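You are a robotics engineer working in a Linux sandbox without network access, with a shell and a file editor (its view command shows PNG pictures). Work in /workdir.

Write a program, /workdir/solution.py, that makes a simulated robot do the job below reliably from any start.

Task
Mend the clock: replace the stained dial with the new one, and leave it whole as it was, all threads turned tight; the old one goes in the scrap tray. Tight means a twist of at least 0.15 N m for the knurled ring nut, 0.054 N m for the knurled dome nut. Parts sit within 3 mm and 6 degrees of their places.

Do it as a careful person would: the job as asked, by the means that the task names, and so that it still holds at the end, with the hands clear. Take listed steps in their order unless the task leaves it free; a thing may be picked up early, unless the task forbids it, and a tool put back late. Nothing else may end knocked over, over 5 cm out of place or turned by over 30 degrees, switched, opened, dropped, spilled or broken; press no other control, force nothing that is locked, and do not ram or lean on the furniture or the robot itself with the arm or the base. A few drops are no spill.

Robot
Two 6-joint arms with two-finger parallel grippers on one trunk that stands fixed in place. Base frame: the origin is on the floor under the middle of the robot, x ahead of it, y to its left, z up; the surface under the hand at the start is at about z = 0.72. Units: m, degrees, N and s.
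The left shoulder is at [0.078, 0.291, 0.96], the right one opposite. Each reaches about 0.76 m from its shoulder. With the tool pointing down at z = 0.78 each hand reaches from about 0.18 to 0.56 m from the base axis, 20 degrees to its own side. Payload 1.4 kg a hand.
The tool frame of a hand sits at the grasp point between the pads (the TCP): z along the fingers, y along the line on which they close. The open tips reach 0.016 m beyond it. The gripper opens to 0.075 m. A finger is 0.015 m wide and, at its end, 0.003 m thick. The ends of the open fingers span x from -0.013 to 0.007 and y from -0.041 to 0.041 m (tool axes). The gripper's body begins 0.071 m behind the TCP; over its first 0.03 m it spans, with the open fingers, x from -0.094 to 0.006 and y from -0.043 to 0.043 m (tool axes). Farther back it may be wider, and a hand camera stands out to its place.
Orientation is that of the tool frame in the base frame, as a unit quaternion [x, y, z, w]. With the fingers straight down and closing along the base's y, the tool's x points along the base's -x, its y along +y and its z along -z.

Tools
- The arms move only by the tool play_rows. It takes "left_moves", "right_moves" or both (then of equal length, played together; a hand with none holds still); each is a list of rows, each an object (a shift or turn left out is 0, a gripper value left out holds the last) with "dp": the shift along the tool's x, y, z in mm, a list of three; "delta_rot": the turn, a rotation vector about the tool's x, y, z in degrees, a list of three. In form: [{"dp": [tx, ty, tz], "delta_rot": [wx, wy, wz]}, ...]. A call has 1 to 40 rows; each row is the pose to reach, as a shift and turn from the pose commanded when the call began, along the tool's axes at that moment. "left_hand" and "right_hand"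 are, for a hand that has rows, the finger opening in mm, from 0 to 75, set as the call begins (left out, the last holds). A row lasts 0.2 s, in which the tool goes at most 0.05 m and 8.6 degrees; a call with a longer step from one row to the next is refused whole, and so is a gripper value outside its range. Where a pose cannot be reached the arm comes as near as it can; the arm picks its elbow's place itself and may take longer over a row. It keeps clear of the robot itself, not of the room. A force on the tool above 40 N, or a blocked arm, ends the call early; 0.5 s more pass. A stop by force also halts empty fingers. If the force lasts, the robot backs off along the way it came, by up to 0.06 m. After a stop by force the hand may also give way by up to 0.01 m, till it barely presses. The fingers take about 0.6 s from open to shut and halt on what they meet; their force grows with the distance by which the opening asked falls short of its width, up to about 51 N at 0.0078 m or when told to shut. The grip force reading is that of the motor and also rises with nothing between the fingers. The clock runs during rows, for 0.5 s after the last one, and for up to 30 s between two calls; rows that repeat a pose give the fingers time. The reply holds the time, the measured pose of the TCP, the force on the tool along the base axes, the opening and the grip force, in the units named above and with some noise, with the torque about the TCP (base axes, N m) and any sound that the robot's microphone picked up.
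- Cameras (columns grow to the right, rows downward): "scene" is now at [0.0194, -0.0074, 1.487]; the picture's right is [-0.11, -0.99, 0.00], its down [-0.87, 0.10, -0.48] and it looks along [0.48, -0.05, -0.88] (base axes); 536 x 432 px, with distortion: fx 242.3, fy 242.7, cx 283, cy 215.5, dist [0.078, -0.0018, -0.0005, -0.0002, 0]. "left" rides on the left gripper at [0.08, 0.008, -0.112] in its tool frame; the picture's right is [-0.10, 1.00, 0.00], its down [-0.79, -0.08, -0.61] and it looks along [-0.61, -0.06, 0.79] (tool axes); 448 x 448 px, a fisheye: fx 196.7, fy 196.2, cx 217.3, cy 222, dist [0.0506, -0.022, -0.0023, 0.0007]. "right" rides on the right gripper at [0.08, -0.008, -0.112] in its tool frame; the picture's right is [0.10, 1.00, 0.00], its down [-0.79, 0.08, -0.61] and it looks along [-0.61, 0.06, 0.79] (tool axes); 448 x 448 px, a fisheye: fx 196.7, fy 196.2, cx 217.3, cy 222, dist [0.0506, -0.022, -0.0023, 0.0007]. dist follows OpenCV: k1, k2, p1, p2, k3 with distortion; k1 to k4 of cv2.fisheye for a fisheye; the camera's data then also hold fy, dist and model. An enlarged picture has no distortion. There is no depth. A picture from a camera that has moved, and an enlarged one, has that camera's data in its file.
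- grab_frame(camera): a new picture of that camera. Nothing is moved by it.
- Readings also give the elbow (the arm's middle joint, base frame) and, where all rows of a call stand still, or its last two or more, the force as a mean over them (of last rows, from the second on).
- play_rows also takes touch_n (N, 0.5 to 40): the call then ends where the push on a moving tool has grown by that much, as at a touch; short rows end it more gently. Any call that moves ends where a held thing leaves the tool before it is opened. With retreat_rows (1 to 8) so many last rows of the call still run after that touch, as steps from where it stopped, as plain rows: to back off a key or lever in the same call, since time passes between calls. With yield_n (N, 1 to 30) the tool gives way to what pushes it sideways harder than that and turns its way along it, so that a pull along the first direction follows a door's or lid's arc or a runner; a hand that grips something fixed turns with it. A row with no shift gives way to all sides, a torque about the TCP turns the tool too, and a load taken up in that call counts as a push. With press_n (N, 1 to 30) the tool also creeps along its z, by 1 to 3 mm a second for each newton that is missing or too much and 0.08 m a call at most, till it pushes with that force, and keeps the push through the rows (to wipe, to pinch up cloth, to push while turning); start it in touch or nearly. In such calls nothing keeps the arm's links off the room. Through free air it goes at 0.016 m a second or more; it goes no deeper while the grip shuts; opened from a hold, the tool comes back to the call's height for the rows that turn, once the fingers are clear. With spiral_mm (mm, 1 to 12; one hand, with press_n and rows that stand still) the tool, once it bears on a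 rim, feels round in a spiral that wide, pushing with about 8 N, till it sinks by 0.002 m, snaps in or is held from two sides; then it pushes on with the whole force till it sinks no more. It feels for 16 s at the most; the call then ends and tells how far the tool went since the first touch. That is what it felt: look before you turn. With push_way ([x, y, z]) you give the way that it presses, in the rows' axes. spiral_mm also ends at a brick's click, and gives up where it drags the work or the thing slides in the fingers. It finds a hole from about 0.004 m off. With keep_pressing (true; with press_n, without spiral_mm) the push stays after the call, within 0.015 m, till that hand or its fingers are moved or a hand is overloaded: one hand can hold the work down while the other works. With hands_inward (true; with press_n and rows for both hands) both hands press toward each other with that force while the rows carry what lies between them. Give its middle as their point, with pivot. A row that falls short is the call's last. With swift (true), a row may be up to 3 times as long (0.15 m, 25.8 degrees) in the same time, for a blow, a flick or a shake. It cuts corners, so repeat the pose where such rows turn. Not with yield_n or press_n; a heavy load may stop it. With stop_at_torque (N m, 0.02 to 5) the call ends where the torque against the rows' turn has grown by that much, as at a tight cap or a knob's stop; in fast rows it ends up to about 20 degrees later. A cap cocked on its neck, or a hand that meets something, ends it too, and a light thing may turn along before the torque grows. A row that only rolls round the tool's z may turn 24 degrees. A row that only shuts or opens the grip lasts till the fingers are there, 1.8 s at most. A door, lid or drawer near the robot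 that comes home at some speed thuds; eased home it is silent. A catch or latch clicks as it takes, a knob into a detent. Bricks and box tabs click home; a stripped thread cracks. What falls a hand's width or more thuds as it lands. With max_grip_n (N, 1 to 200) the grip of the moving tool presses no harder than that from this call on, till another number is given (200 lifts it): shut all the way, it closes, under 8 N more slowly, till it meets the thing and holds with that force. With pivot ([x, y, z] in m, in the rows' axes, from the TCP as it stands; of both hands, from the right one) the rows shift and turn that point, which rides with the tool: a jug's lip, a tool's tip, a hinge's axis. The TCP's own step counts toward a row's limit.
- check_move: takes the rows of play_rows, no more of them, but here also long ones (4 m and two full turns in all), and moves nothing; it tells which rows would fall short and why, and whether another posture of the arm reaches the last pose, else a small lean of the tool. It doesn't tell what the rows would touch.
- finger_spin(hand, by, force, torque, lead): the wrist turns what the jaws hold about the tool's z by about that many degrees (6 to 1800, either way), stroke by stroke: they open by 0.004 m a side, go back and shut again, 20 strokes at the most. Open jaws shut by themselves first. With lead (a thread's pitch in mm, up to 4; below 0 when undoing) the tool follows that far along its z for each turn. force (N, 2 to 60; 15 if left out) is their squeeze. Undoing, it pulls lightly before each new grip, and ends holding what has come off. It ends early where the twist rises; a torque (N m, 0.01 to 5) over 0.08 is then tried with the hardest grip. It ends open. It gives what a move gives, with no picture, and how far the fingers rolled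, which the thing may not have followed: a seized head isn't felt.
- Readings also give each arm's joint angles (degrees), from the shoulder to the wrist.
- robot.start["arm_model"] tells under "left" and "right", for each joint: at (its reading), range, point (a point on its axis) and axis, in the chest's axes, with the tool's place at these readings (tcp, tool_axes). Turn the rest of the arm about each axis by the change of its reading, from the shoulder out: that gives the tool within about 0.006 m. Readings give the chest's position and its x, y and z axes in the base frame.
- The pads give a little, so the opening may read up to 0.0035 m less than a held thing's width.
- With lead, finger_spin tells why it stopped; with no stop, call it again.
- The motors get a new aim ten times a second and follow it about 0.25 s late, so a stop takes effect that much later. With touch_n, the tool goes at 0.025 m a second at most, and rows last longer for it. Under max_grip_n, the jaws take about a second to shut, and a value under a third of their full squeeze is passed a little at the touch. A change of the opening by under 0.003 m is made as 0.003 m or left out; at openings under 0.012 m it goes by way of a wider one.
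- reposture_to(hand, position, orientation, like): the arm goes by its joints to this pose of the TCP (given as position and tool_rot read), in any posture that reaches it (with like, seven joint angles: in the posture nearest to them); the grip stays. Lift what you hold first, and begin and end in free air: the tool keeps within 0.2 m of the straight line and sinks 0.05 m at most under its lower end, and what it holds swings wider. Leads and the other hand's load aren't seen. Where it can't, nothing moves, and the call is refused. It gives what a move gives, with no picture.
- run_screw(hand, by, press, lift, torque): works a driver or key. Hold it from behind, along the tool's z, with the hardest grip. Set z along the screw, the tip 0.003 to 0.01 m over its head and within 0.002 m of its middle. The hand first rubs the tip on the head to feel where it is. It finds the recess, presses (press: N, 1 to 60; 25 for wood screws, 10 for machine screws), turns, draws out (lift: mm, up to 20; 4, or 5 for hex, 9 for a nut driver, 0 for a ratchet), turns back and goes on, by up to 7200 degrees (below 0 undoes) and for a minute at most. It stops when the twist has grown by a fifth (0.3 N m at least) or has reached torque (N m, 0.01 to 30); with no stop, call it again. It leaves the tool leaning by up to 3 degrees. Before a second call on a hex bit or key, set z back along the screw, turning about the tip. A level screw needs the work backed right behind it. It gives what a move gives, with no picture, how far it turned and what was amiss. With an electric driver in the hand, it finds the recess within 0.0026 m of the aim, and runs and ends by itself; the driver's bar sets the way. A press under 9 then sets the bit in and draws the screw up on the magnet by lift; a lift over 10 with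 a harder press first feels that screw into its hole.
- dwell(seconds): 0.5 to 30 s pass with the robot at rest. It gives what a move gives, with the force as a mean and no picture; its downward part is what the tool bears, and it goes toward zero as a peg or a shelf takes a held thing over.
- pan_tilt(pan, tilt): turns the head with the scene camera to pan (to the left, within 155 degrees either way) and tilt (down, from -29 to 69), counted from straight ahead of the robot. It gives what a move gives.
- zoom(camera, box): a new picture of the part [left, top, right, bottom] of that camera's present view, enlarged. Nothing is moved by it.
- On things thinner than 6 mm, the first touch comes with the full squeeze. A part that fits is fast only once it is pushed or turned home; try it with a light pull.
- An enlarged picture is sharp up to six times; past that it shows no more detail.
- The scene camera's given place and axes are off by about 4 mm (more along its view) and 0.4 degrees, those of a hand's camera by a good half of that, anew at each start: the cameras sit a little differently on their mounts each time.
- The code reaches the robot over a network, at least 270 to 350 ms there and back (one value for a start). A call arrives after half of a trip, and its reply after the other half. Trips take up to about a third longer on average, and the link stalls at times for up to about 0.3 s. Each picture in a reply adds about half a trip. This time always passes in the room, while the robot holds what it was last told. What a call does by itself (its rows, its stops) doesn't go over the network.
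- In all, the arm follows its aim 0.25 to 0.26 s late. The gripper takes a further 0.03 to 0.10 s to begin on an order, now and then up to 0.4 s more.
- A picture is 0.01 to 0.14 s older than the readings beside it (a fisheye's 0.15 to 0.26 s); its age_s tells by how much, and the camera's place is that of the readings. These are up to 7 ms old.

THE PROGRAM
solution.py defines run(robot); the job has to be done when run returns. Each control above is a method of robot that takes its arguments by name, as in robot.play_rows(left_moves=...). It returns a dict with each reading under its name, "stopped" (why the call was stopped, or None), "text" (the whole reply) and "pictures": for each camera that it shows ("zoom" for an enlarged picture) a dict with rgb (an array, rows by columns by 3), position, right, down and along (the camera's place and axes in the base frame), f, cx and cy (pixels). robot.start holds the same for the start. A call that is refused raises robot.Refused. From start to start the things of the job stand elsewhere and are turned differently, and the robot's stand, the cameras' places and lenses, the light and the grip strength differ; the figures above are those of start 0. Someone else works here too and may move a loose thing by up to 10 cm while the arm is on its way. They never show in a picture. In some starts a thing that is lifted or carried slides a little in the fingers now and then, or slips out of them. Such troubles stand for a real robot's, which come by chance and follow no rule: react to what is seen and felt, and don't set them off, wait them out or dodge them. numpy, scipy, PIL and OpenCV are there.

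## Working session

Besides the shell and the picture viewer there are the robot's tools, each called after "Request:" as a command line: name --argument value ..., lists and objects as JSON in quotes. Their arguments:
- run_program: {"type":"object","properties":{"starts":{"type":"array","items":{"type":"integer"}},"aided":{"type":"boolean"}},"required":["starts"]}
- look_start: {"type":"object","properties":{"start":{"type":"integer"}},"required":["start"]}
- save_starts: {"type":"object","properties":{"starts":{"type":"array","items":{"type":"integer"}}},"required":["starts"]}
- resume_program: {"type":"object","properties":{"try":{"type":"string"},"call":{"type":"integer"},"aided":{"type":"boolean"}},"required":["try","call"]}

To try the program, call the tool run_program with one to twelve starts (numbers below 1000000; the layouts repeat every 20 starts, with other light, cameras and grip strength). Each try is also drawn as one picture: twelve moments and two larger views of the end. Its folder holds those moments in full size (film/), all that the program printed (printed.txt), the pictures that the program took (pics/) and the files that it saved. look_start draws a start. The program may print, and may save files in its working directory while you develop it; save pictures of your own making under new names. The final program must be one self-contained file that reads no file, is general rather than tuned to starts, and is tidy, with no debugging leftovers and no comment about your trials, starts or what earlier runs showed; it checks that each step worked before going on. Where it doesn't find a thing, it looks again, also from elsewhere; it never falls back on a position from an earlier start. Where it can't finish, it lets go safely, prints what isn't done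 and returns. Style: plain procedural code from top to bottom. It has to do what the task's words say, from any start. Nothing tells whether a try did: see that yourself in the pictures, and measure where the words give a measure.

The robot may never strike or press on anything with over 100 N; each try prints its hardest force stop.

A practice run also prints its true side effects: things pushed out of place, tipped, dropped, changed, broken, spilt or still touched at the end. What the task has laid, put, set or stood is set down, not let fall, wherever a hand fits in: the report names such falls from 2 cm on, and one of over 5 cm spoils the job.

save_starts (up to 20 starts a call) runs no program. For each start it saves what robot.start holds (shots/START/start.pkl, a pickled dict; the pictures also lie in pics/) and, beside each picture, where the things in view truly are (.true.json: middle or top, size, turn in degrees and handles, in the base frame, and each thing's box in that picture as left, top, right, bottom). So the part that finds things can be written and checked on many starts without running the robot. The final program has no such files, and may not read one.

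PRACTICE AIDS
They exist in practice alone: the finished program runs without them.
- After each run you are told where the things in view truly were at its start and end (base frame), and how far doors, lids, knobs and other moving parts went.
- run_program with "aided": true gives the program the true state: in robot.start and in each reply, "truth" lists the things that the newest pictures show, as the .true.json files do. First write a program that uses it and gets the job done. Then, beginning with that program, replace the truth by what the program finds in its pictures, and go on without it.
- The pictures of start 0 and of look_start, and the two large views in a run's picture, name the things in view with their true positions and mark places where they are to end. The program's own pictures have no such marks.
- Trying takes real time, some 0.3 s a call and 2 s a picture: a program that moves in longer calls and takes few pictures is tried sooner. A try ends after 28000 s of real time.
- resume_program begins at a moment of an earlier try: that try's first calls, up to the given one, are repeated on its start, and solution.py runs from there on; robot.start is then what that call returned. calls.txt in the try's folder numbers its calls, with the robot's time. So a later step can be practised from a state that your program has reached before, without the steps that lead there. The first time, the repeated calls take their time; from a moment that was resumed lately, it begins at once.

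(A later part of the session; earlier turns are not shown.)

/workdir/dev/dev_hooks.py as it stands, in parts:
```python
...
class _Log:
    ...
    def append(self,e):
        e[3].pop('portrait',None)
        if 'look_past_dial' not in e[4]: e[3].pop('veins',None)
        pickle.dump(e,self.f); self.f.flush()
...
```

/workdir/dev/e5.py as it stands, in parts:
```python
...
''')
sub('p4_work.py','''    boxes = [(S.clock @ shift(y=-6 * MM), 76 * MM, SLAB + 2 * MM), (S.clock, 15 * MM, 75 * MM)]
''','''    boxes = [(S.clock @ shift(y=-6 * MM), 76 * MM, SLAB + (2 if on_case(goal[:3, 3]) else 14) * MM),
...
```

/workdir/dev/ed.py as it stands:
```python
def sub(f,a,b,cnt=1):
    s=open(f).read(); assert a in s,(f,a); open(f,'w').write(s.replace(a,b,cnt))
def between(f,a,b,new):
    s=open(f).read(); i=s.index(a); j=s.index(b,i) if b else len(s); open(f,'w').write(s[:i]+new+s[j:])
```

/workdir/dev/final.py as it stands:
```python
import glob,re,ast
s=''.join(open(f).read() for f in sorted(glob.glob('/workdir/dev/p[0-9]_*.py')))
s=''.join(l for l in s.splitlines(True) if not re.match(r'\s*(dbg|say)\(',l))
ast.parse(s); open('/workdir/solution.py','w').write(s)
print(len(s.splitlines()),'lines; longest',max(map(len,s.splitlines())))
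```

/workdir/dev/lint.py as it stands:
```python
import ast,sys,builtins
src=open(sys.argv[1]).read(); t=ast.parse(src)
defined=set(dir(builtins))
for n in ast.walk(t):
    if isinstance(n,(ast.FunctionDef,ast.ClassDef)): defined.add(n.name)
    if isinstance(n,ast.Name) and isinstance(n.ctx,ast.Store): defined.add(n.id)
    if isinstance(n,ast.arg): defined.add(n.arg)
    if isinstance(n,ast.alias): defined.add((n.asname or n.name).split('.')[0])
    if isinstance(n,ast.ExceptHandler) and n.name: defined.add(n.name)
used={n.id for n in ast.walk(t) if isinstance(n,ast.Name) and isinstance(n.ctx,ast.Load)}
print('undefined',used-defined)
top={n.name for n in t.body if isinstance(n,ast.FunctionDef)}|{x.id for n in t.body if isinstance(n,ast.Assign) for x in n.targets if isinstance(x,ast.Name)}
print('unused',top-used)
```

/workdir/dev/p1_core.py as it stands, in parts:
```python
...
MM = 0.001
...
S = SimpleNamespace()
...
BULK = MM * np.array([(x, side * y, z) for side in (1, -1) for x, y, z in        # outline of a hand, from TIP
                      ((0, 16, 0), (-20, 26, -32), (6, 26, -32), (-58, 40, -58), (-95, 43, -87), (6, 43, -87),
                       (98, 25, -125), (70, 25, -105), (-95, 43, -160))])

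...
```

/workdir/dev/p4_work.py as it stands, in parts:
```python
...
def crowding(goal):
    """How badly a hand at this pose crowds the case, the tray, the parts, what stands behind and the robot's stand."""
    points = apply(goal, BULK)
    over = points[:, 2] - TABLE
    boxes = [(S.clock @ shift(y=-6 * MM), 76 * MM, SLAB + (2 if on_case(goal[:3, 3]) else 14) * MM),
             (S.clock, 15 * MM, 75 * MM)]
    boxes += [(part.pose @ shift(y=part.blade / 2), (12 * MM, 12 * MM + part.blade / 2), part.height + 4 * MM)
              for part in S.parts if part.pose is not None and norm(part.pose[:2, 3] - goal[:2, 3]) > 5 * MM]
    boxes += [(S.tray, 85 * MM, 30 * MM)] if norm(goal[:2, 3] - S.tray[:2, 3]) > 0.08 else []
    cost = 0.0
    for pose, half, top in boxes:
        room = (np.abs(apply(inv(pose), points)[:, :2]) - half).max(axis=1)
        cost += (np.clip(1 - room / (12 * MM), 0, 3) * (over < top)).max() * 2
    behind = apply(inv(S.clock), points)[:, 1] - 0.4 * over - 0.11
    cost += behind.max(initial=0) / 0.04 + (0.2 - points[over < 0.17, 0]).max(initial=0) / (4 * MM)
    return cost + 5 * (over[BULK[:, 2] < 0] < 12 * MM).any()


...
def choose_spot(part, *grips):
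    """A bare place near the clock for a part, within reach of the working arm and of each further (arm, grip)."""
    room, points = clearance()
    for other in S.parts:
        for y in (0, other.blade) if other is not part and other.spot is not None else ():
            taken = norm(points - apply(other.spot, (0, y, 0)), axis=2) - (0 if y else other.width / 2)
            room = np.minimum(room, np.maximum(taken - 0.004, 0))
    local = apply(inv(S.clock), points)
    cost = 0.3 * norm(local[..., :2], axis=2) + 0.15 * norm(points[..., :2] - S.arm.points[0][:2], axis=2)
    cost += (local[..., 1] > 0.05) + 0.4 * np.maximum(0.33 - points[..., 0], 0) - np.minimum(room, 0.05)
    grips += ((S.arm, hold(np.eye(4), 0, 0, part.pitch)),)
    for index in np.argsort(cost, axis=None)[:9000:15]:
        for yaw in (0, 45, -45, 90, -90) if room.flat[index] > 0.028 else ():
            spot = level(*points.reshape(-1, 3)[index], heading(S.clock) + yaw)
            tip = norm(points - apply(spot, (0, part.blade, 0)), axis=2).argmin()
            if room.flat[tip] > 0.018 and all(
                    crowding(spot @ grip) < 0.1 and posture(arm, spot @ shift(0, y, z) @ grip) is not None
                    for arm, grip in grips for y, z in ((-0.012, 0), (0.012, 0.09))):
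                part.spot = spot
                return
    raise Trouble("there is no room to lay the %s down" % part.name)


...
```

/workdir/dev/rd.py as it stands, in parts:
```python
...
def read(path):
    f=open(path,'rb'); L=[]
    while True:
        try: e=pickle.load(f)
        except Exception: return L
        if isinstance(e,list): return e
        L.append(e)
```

```bash
cd /workdir/dev; cat lay.py | head -30; echo ------; cat tiles.py | head -40; echo -----; cat rd.py; ls -d ../runs/*/log.pkl | tail -22 | tr '\n' ' '; sed -n 1,45p dev_hooks.py
```

```text
LAY={0:(.481,.028,-135,.619,.126,-58),1:(.42,-.04,-90,.557,.153,165),2:(.42,-.09,-90,.442,.132,98),3:(.47,.06,-90,.397,.371,-177),4:(.32,-.09,-90,.275,.202,134),5:(.32,-.09,-90,.357,.1,129),6:(.37,-.14,-90,.351,.104,-52),7:(.42,-.04,-90,.445,.212,-76),8:(.42,-.04,-90,.533,.198,11),9:(.42,-.04,-90,.434,.178,-106),10:(.481,.028,-135,.602,.169,18),11:(.42,-.04,-90,.441,.205,166),12:(.42,-.04,-90,.578,.222,133),13:(.42,-.04,-90,.459,.29,125),14:(.47,-.14,-90,.615,.016,-5),15:(.42,-.04,-90,.518,.187,176),16:(.37,-.09,-90,.425,.152,112),17:(.47,.06,-90,.553,.216,87),18:(.47,-.04,-90,.375,.163,-31),19:(.32,-.14,-90,.38,.078,-151)}
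------
import sys,glob,re
for d in sorted(glob.glob('/workdir/runs/%s_*'%sys.argv[1])):
    cur=[];out=[]
    for l in open(d+'/dbg.txt'):
        m=re.match(r'\s+tile (\w+) \w+ n(\d+) (\S+)',l)
        if m: cur.append((float(m[3]),m[2])); name=m[1]
        elif cur:
            cur.sort(reverse=True); out.append('%s %.2f(%s) %.2f'%(name[:3],*cur[0],cur[1][0])); cur=[]
    print(d.split('_')[-1],'|'.join(out))
-----
import pickle
def read(path):
    f=open(path,'rb'); L=[]
    while True:
        try: e=pickle.load(f)
        except Exception: return L
        if isinstance(e,list): return e
        L.append(e)
../runs/043_start137/log.pkl ../runs/043_start138/log.pkl ../runs/043_start139/log.pkl ../runs/045_start201/log.pkl ../runs/045_start207/log.pkl ../runs/045_start209/log.pkl ../runs/045_start210/log.pkl ../runs/049_start212/log.pkl ../runs/049_start213/log.pkl ../runs/049_start214/log.pkl ../runs/049_start215/log.pkl ../runs/049_start216/log.pkl ../runs/049_start217/log.pkl ../runs/049_start218/log.pkl ../runs/049_start219/log.pkl ../runs/049_start220/log.pkl ../runs/049_start223/log.pkl ../runs/049_start237/log.pkl ../runs/049_start238/log.pkl ../runs/052_start204/log.pkl ../runs/052_start319/log.pkl ../runs/052_start330/log.pkl 

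# ======== dev only
import pickle, json, os, sys, traceback, copy
np.set_printoptions(precision=2, suppress=True, linewidth=200)
class _Log:
    f=open('log.pkl','wb')
    def append(self,e):
        e[3].pop('portrait',None)
        if 'look_past_dial' not in e[4]: e[3].pop('veins',None)
        pickle.dump(e,self.f); self.f.flush()
LOG=_Log()
_call=call
def snapshot():
    return copy.deepcopy({k:v for k,v in vars(S).items() if k not in ('robot','lenses','picture','reply','dbg','overview','first','dummy')})
def call(name, **kw):
    r=_call(name,**kw)
    S.n=getattr(S,'n',0)+1
    LOG.append((name,copy.deepcopy(kw),r,snapshot(),[f.name for f in traceback.extract_stack()[:-1] if f.filename.endswith('solution.py')][2:]))
    if 'left_position' in r:
        ex=[l for l in r['text'].split('\n') if not l.startswith(('left_','right_','chest','head','time_s')) and 'joints allow' not in l]
        if ex: say('   [%d %s]'%(S.n,name),[x[:150] for x in ex])
    return r
def checkpoint(name):
    say('== checkpoint',name,'call',S.n)
    d=snapshot(); d['lenses']=S.lenses; d['reply']=S.reply; d['first']=getattr(S,'first',None)
    pickle.dump(d,open('ck_%s.pkl'%name,'wb'))
def restore(robot,path):
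    vars(S).update(pickle.load(open(path,'rb'))); S.robot=robot; S.overview=None; S.heard=''
def truth(name,r=None):
    for t in (r or S.reply).get('truth',[]):
        if t['name']==name and 'centre' in t: return t
def st(arm,tag='',ref=None):
    ref=S.clock if ref is None else ref
    P=inv(ref)@where(arm); r=S.reply
    print('%-10s n=%d t=%.0f'%(tag,S.n,r['time_s']),'tip',P[:3,3]/MM,'z',np.degrees(P[:2,2]),'yaw %.1f'%wrap(heading(P)-90),'gap %.1f'%(arm.gap/MM),'grip',r[arm.name+'_grip_force'],'F',r[arm.name+'_force'],'Tz',r[arm.name+'_torque'][2])
def run(robot):
    try: main(robot)
    except Exception as e:
        say(traceback.format_exc(limit=-4)); print('EXC',repr(e))
def snap(arm,half=22*MM,at=(0,0,0)):
    return zoom(arm.name,apply(inv(arm.eye)@shift(*at),np.vstack([ring(half,-8*MM),ring(half,8*MM)])))
```

```bash
cd /workdir/dev; grep -n "overview" p*.py; grep -A12 "^def top_view" p3_scene.py; cat e19.py | head -30; grep -A14 "^def call" p1_core.py; grep -A14 "^def zoom" p*.py | cut -d- -f2-
```

```text
p1_core.py:301:    S.overview = None
p3_scene.py:10:def take_overview():
p3_scene.py:11:    S.overview = call("grab_frame", camera="scene")["pictures"]["scene"]
p3_scene.py:12:    S.head = camera_pose(S.overview) @ shift(z=S.nearer)
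p3_scene.py:16:    """The overview as seen from straight above at this height, and the base's x, y, z of each pixel."""
p3_scene.py:18:    return sample(S.overview, inv(S.head), points).astype(np.float32), points
p3_scene.py:55:    table = np.median(greenness(sample(S.overview, pose, ring(0.14, count=90)[None])))
p3_scene.py:90:                take_overview()
p3_scene.py:160:        S.overview = None
p3_scene.py:161:    if S.overview is None:
p3_scene.py:162:        take_overview()
p3_scene.py:166:    """Run a finder on overviews until it gives something, with the head and the resting hands turned several ways."""
p7_main.py:64:    vars(S).update(robot=robot, reply=robot.start, lenses=robot.start["pictures"], heard="", overview=None,
def top_view(height):
    """The overview as seen from straight above at this height, and the base's x, y, z of each pixel."""
    points = apply(AREA, grid(0.55, CELL, height)[80:-90])
    return sample(S.overview, inv(S.head), points).astype(np.float32), points


def find_rims(height):
    """Poses at which a square gold rim seems to lie at this height, the likeliest first."""
    view, points = top_view(height)
    gold = cv2.GaussianBlur(goldness(view), (0, 0), 0.8)
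    yaws, square, scores = np.arange(0, 90, 6), grid(0.075, CELL), []
    for yaw in yaws:
        total = 0
def main(robot):
    begin(robot); S.n=0; S.what='new dial'
    survey()
    T={t['name']:t for t in robot.start['truth'] if 'centre' in t}
    for e in LOG:
        for t in e[2].get('truth',[]):
            if 'centre' in t: T.setdefault(t['name'],t)
    data=[]
    rng=np.random.default_rng(1)
    for arm in [S.arm]+[a for a in S.arms.values() if a is not S.arm]:
        make_way(arm)
        goals=[]
        for name,dial in (('clock',S.clock),('dial',S.dial)):
            c=[]
            if arm is S.arm and name=='clock':
                c=[hold(S.clock,0.06,y) for y in (0,S.span[0],S.span[1])]+[hold(S.clock@shift(x,y),0.07,yaw) for x,y,yaw in ((0,-0.08,0),(0.07,-0.05,45),(-0.07,-0.05,-45))]
            else:
                cost=grip_costs(arm,dial); ok=np.flatnonzero(cost<1.5)
                c=[raised(dial,CARRY+0.01)@RIM_GRIPS[i] for i in rng.permutation(ok)[:3]]
            goals+=[(name,dial,g) for g in c]
        for name,dial,g in goals:
            try:
                travel(arm,g,gap=30*MM); seen=see_dial(arm,dial,30*MM)
                data.append((arm.name,name,arm.q.copy(),seen))
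                if seen is None: say('unseen',S.n)
            except Trouble as t: say(t)
    pickle.dump((snapshot(),T,data),open('data.pkl','wb'))
    print(len(data),'nearer %.1f'%(S.nearer/MM),(S.clock[:2,3]-T['stained dial']['centre'][:2])/MM,(S.dial[:2,3]-T['new dial']['centre'][:2])/MM)
def call(name, **arguments):
    """Run a robot control and take over its readings."""
    reply = getattr(S.robot, name)(**arguments)
    if "left_position" in reply:
        S.reply = reply
        S.heard += "".join(row for row in reply["text"].splitlines() if row.startswith("heard"))
        for arm in S.arms.values():
            q = np.radians(reply[arm.name + "_joint angles"])[JOINTS]
            pose, jacobian = forward(arm, q, True)
            weight = np.array([18, 18, 18, 1, 1, 1])
            rows = np.vstack([jacobian * weight[:, None], 1.6 * np.eye(6)])
            error = miss(shift(*arm.offset) @ read_pose(reply, arm.name) @ TIP, pose) * weight
            arm.q = q + np.linalg.lstsq(rows, np.r_[error, np.zeros(6)], rcond=None)[0]
            arm.gap = reply[arm.name + "_finger_gap"]
    return reply
p2_vis.py:def zoom(camera, points):
    """An enlarged picture that holds these points of the camera's frame, or None if they are out of view."""
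    whole = S.lenses[camera]
    size = np.array(whole["rgb"].shape[1::-1])
    pixels = project(whole, points)
    middle = (pixels.min(0) + pixels.max(0)) / 2
    half = np.maximum(np.ptp(pixels, axis=0) / 2, size / 16)
    low, high = np.maximum(middle - half, 0), np.minimum(middle + half, size)
    if (high - low).min() < 20:
        return None
    try:
        return call("zoom", camera=camera, box=[int(round(v)) for v in (*low, *high)])["pictures"]["zoom"]
    except S.robot.Refused:
        return None
```

```bash
cd /workdir/dev; python3 - <<'E'
from ed import *
sub('p1_core.py','''                      ((0, 16, 0), (-20, 26, -32), (6, 26, -32), (-58, 40, -58), (-95, 43, -87), (6, 43, -87),
                       (98, 25, -125), (70, 25, -105), (-95, 43, -160))])''','''                      ((0, 16, 0), (-20, 26, -32), (6, 26, -32), (-33, 31, -41), (-45, 35, -49), (-58, 40, -58),
                       (-76, 42, -72), (-95, 43, -87), (6, 43, -87), (98, 25, -125), (70, 25, -105), (-95, 43, -160))])''')
sub('p4_work.py','(S.tray, 85 * MM, 30 * MM)','(S.tray, 85 * MM, 37 * MM)')
E
cat > spots.py <<'E'
import sys,glob,pickle,copy
from multiprocessing import Pool
from rd import read
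def ns(d):
    g={'say':lambda *a,**k:None,'dbg':lambda *a,**k:None}
    for f in sorted(glob.glob(d+'/p[0-9]_*.py')): exec(compile(open(f).read(),f,'exec'),g)
    return g
def job(f):
    import numpy as np
    L=read(f); out=[]
    i=[k for k,e in enumerate(L) if e[3]['parts'][3].spot is not None][0]
    ov=[e for e in L[:i] if e[0]=='grab_frame'][-1][2]['pictures']['scene']
    edge=np.array([(0,16,0),(-20,26,-32),(-58,40,-58),(-95,43,-87)])*1e-3
    dense=np.vstack([np.linspace(a,b,12)*(1,s,1) for a,b in zip(edge,edge[1:]) for s in (1,0,-1)])
    res=[]
    for d in ('old/v053','.'):
        g=ns(d); S=g['S']; vars(S).update(copy.deepcopy(L[i][3])); S.overview=ov
        def gap(goal):
            p=g['apply'](goal,dense); m=np.abs(g['apply'](np.linalg.inv(S.tray),p)[:,:2]).max(1)<0.082
            return min(99,(p[m,2].min(initial=9)-0.748)*1e3)
        for p in S.parts: p.spot=None
        row=[]
        for p in S.parts:
            g['choose_spot'](p); row.append((p.spot,gap(g['hold'](p.spot,0,0,p.pitch))))
        rec=[]
        for p in S.parts: p.pose=p.spot
        for p in S.parts:
            keep=p.spot
            for pitch in (15,25,35):
                grip=g['hold'](np.eye(4),g['flush'](pitch),0,pitch); p.pose=None
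                try: g['choose_spot'](p,(S.arm,grip)); rec.append(gap(p.spot@grip))
                except g['Trouble']: rec.append(np.nan)
            p.spot=p.pose=keep
        res.append((row,np.array(rec)))
    (a,ra),(b,rb)=res
    return '%s moved %s gap old %3.0f new %3.0f | leaning: old %3.0f (none %d) new %3.0f (none %d)'%(f.split('/')[-2],[int(np.linalg.norm(x[0][:2,3]-y[0][:2,3])*1e3) for x,y in zip(a,b)],min(x[1] for x in a),min(x[1] for x in b),np.nanmin(ra),np.isnan(ra).sum(),np.nanmin(rb),np.isnan(rb).sum())
if __name__=='__main__':
    fs={}
    for f in sorted(glob.glob('../runs/04[0-9]_*/log.pkl')):
        import os
        if os.path.getsize(f)>2e7: fs[int(f.split('start')[1].split('/')[0])%20]=f
    with Pool(4) as P:
        for r in P.imap(job,[fs[k] for k in sorted(fs)]): print(r,flush=True)
E
OMP_NUM_THREADS=1 timeout 560 python3 spots.py
```

```text
049_start220 moved [0, 0, 0, 0] gap old  99 new  99 | leaning: old  99 (none 0) new  99 (none 0)
045_start201 moved [0, 0, 0, 0] gap old  40 new  40 | leaning: old  69 (none 0) new  69 (none 0)
043_start122 moved [0, 0, 0, 0] gap old  30 new  30 | leaning: old  69 (none 0) new  69 (none 0)
049_start223 moved [0, 0, 0, 0] gap old  99 new  99 | leaning: old  99 (none 0) new  99 (none 0)
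041_start104 moved [0, 0, 0, 0] gap old  28 new  28 | leaning: old  99 (none 0) new  67 (none 0)
043_start125 moved [0, 0, 0, 0] gap old  25 new  25 | leaning: old  99 (none 0) new  67 (none 0)
040_start106 moved [0, 0, 0, 0] gap old  59 new  59 | leaning: old  99 (none 0) new  99 (none 0)
045_start207 moved [0, 0, 0, 0] gap old  57 new  57 | leaning: old  99 (none 0) new  99 (none 0)
045_start209 moved [0, 0, 0, 0] gap old  33 new  33 | leaning: old  72 (none 0) new  72 (none 0)
045_start210 moved [0, 0, 0, 0] gap old  99 new  99 | leaning: old  99 (none 0) new  99 (none 0)
049_start212 moved [0, 0, 0, 0] gap old  37 new  37 | leaning: old  72 (none 0) new  72 (none 0)
049_start213 moved [0, 0, 0, 0] gap old  46 new  46 | leaning: old  99 (none 0) new  99 (none 0)
049_start214 moved [0, 0, 0, 0] gap old  99 new  99 | leaning: old  99 (none 0) new  99 (none 0)
049_start215 moved [0, 0, 0, 0] gap old  46 new  46 | leaning: old  99 (none 0) new  99 (none 0)
049_start216 moved [0, 0, 0, 0] gap old  30 new  30 | leaning: old  45 (none 0) new  45 (none 0)
049_start237 moved [0, 0, 0, 0] gap old  99 new  99 | leaning: old  99 (none 0) new  99 (none 0)
049_start238 moved [0, 0, 0, 0] gap old  99 new  99 | leaning: old  99 (none 0) new  99 (none 0)
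049_start219 moved [0, 0, 0, 0] gap old  59 new  59 | leaning: old  82 (none 0) new  67 (none 0)
```

```bash
cd /workdir/dev; sed -i 's/for pitch in (15,25,35)/for pitch in (-35,-20,0)/' spots.py; OMP_NUM_THREADS=1 timeout 560 python3 spots.py | cut -d' ' -f1,12-
```

```text
049_start220  99 | leaning: old   2 (none 0) new  99 (none 0)
045_start201  40 | leaning: old   5 (none 0) new  21 (none 0)
043_start122  30 | leaning: old   5 (none 0) new  22 (none 0)
049_start223  99 | leaning: old  99 (none 0) new  99 (none 0)
041_start104  28 | leaning: old  11 (none 0) new  28 (none 0)
043_start125  25 | leaning: old   4 (none 1) new  25 (none 4)
040_start106  59 | leaning: old   7 (none 0) new   9 (none 0)
045_start207  57 | leaning: old   2 (none 0) new  19 (none 0)
045_start209  33 | leaning: old   6 (none 0) new  22 (none 0)
045_start210  99 | leaning: old  19 (none 0) new  99 (none 0)
049_start212  37 | leaning: old   4 (none 0) new  19 (none 0)
049_start213  46 | leaning: old  10 (none 0) new  15 (none 0)
049_start214  99 | leaning: old   4 (none 0) new  99 (none 0)
049_start215  46 | leaning: old  10 (none 0) new  17 (none 0)
049_start216  30 | leaning: old   5 (none 0) new  13 (none 0)
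049_start237  99 | leaning: old  99 (none 0) new  99 (none 0)
049_start238  99 | leaning: old   8 (none 0) new  99 (none 0)
049_start219  59 | leaning: old  23 (none 0) new  59 (none 0)
```

```bash
cd /workdir/dev; python3 - <<'E'
from ed import *
sub('p4_work.py','''    for index in np.argsort(cost, axis=None)[:9000:15]:''','''    for limit, index in product((0.1, 2), np.argsort(cost, axis=None)[:15000:15]):''')
sub('p4_work.py','crowding(spot @ grip) < 0.1 and','crowding(spot @ grip) < limit and')
E
sed -i 's/print(r,flush=True)/print(r,flush=True)/' spots.py; time OMP_NUM_THREADS=1 timeout 560 python3 spots.py | sed 's/gap old.*| //'
```

```text
049_start220 moved [0, 0, 0, 0] leaning: old   2 (none 0) new  99 (none 0)
045_start201 moved [0, 0, 0, 0] leaning: old   5 (none 0) new  21 (none 0)
043_start122 moved [0, 0, 0, 0] leaning: old   5 (none 0) new  22 (none 0)
049_start223 moved [0, 0, 0, 0] leaning: old  99 (none 0) new  99 (none 0)
041_start104 moved [0, 0, 0, 0] leaning: old  11 (none 0) new  28 (none 0)
043_start125 moved [0, 0, 0, 0] leaning: old   4 (none 1) new  25 (none 0)
040_start106 moved [0, 0, 0, 0] leaning: old   7 (none 0) new   9 (none 0)
045_start207 moved [0, 0, 0, 0] leaning: old   2 (none 0) new  19 (none 0)
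045_start209 moved [0, 0, 0, 0] leaning: old   6 (none 0) new  22 (none 0)
045_start210 moved [0, 0, 0, 0] leaning: old  19 (none 0) new  99 (none 0)
049_start212 moved [0, 0, 0, 0] leaning: old   4 (none 0) new  19 (none 0)
049_start213 moved [0, 0, 0, 0] leaning: old  10 (none 0) new  15 (none 0)
049_start214 moved [0, 0, 0, 0] leaning: old   4 (none 0) new  99 (none 0)
049_start215 moved [0, 0, 0, 0] leaning: old  10 (none 0) new  17 (none 0)
049_start216 moved [0, 0, 0, 0] leaning: old   5 (none 0) new  13 (none 0)
049_start237 moved [0, 0, 0, 0] leaning: old  99 (none 0) new  99 (none 0)
049_start238 moved [0, 0, 0, 0] leaning: old   8 (none 0) new  99 (none 0)
049_start219 moved [0, 0, 0, 0] leaning: old  23 (none 0) new  59 (none 0)
real	1m3.797s
user	2m1.831s
sys	0m3.364s
```

```bash
cd /workdir/dev; cat > carry.py <<'E'
from spots import *
import os
def job2(f):
    import numpy as np
    L=read(f)
    i=[k for k,e in enumerate(L) if 'scrap_dial' in e[4]][0]
    res=[]
    for d in ('old/v053','.'):
        g=ns(d); S=g['S']; vars(S).update(copy.deepcopy(L[i][3]))
        res.append(np.concatenate([g['grip_costs'](a,p) for a in S.arms.values() for p in (S.clock,S.dial,S.tray@g['level'](0,0,0.003,0))]))
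    a,b=res; ok=a<1.5
    return '%s good grips %d, made worse %d'%(f.split('/')[-2],ok.sum(),(b[ok]>a[ok]+0.01).sum())
if __name__=='__main__':
    fs={}
    for f in sorted(glob.glob('../runs/04[0-9]_*/log.pkl')):
        if os.path.getsize(f)>2e7: fs[int(f.split('start')[1].split('/')[0])%20]=f
    with Pool(4) as P: print('; '.join(P.map(job2,[fs[k] for k in sorted(fs)])))
E
OMP_NUM_THREADS=1 timeout 500 python3 carry.py; cd ..; python3 dev/final.py; cd dev; python3 lint.py ../solution.py; diff ../solution.py old/v053/solution.py
```

```text
1803 lines; longest 120
undefined set()
unused {'run'}
90,91c90,91
<                       ((0, 16, 0), (-20, 26, -32), (6, 26, -32), (-33, 31, -41), (-45, 35, -49), (-58, 40, -58),
<                        (-76, 42, -72), (-95, 43, -87), (6, 43, -87), (98, 25, -125), (70, 25, -105), (-95, 43, -160))])
---
>                       ((0, 16, 0), (-20, 26, -32), (6, 26, -32), (-58, 40, -58), (-95, 43, -87), (6, 43, -87),
>                        (98, 25, -125), (70, 25, -105), (-95, 43, -160))])
997c997
<     boxes += [(S.tray, 85 * MM, 37 * MM)] if norm(goal[:2, 3] - S.tray[:2, 3]) > 0.08 else []
---
>     boxes += [(S.tray, 85 * MM, 30 * MM)] if norm(goal[:2, 3] - S.tray[:2, 3]) > 0.08 else []
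1023c1023
<     for limit, index in product((0.1, 2), np.argsort(cost, axis=None)[:15000:15]):
---
>     for index in np.argsort(cost, axis=None)[:9000:15]:
1028c1028
<                     crowding(spot @ grip) < limit and posture(arm, spot @ shift(0, y, z) @ grip) is not None
---
>                     crowding(spot @ grip) < 0.1 and posture(arm, spot @ shift(0, y, z) @ grip) is not Nonemultiprocessing.pool.RemoteTraceback: 
"""
Traceback (most recent call last):
  File "/workdir/dev/carry.py", line 6, in job2
    i=[k for k,e in enumerate(L) if 'scrap_dial' in e[4]][0]
      ~~~~~~~~~~~~~~~~~~~~~~~~~~~~~~~~~~~~~~~~~~~~~~~~~~~^^^
IndexError: list index out of range
"""

The above exception was the direct cause of the following exception:

Traceback (most recent call last):
  File "/workdir/dev/carry.py", line 17, in <module>
    with Pool(4) as P: print('; '.join(P.map(job2,[fs[k] for k in sorted(fs)])))
                                       ~~~~~^^^^^^^^^^^^^^^^^^^^^^^^^^^^^^^^^^
IndexError: list index out of range
```

```bash
cd /workdir/dev; python3 - <<'E'
from ed import *
sub('carry.py',"""    i=[k for k,e in enumerate(L) if 'scrap_dial' in e[4]][0]
""","""    i=[k for k,e in enumerate(L) if 'scrap_dial' in e[4]]
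    if not i: return f.split('/')[-2]+' skipped'
    i=i[0]
""")
E
OMP_NUM_THREADS=1 timeout 500 python3 carry.py; mkdir -p old/v057; cp p*.py ../solution.py old/v057/
```

```text
049_start220 good grips 59, made worse 0; 045_start201 good grips 71, made worse 0; 043_start122 good grips 84, made worse 0; 049_start223 good grips 78, made worse 0; 041_start104 skipped; 043_start125 good grips 90, made worse 0; 040_start106 skipped; 045_start207 good grips 85, made worse 0; 045_start209 good grips 96, made worse 0; 045_start210 good grips 67, made worse 0; 049_start212 good grips 65, made worse 0; 049_start213 good grips 81, made worse 0; 049_start214 good grips 44, made worse 0; 049_start215 good grips 81, made worse 0; 049_start216 good grips 89, made worse 0; 049_start237 good grips 56, made worse 0; 049_start238 good grips 91, made worse 1; 049_start219 good grips 99, made worse 2
```

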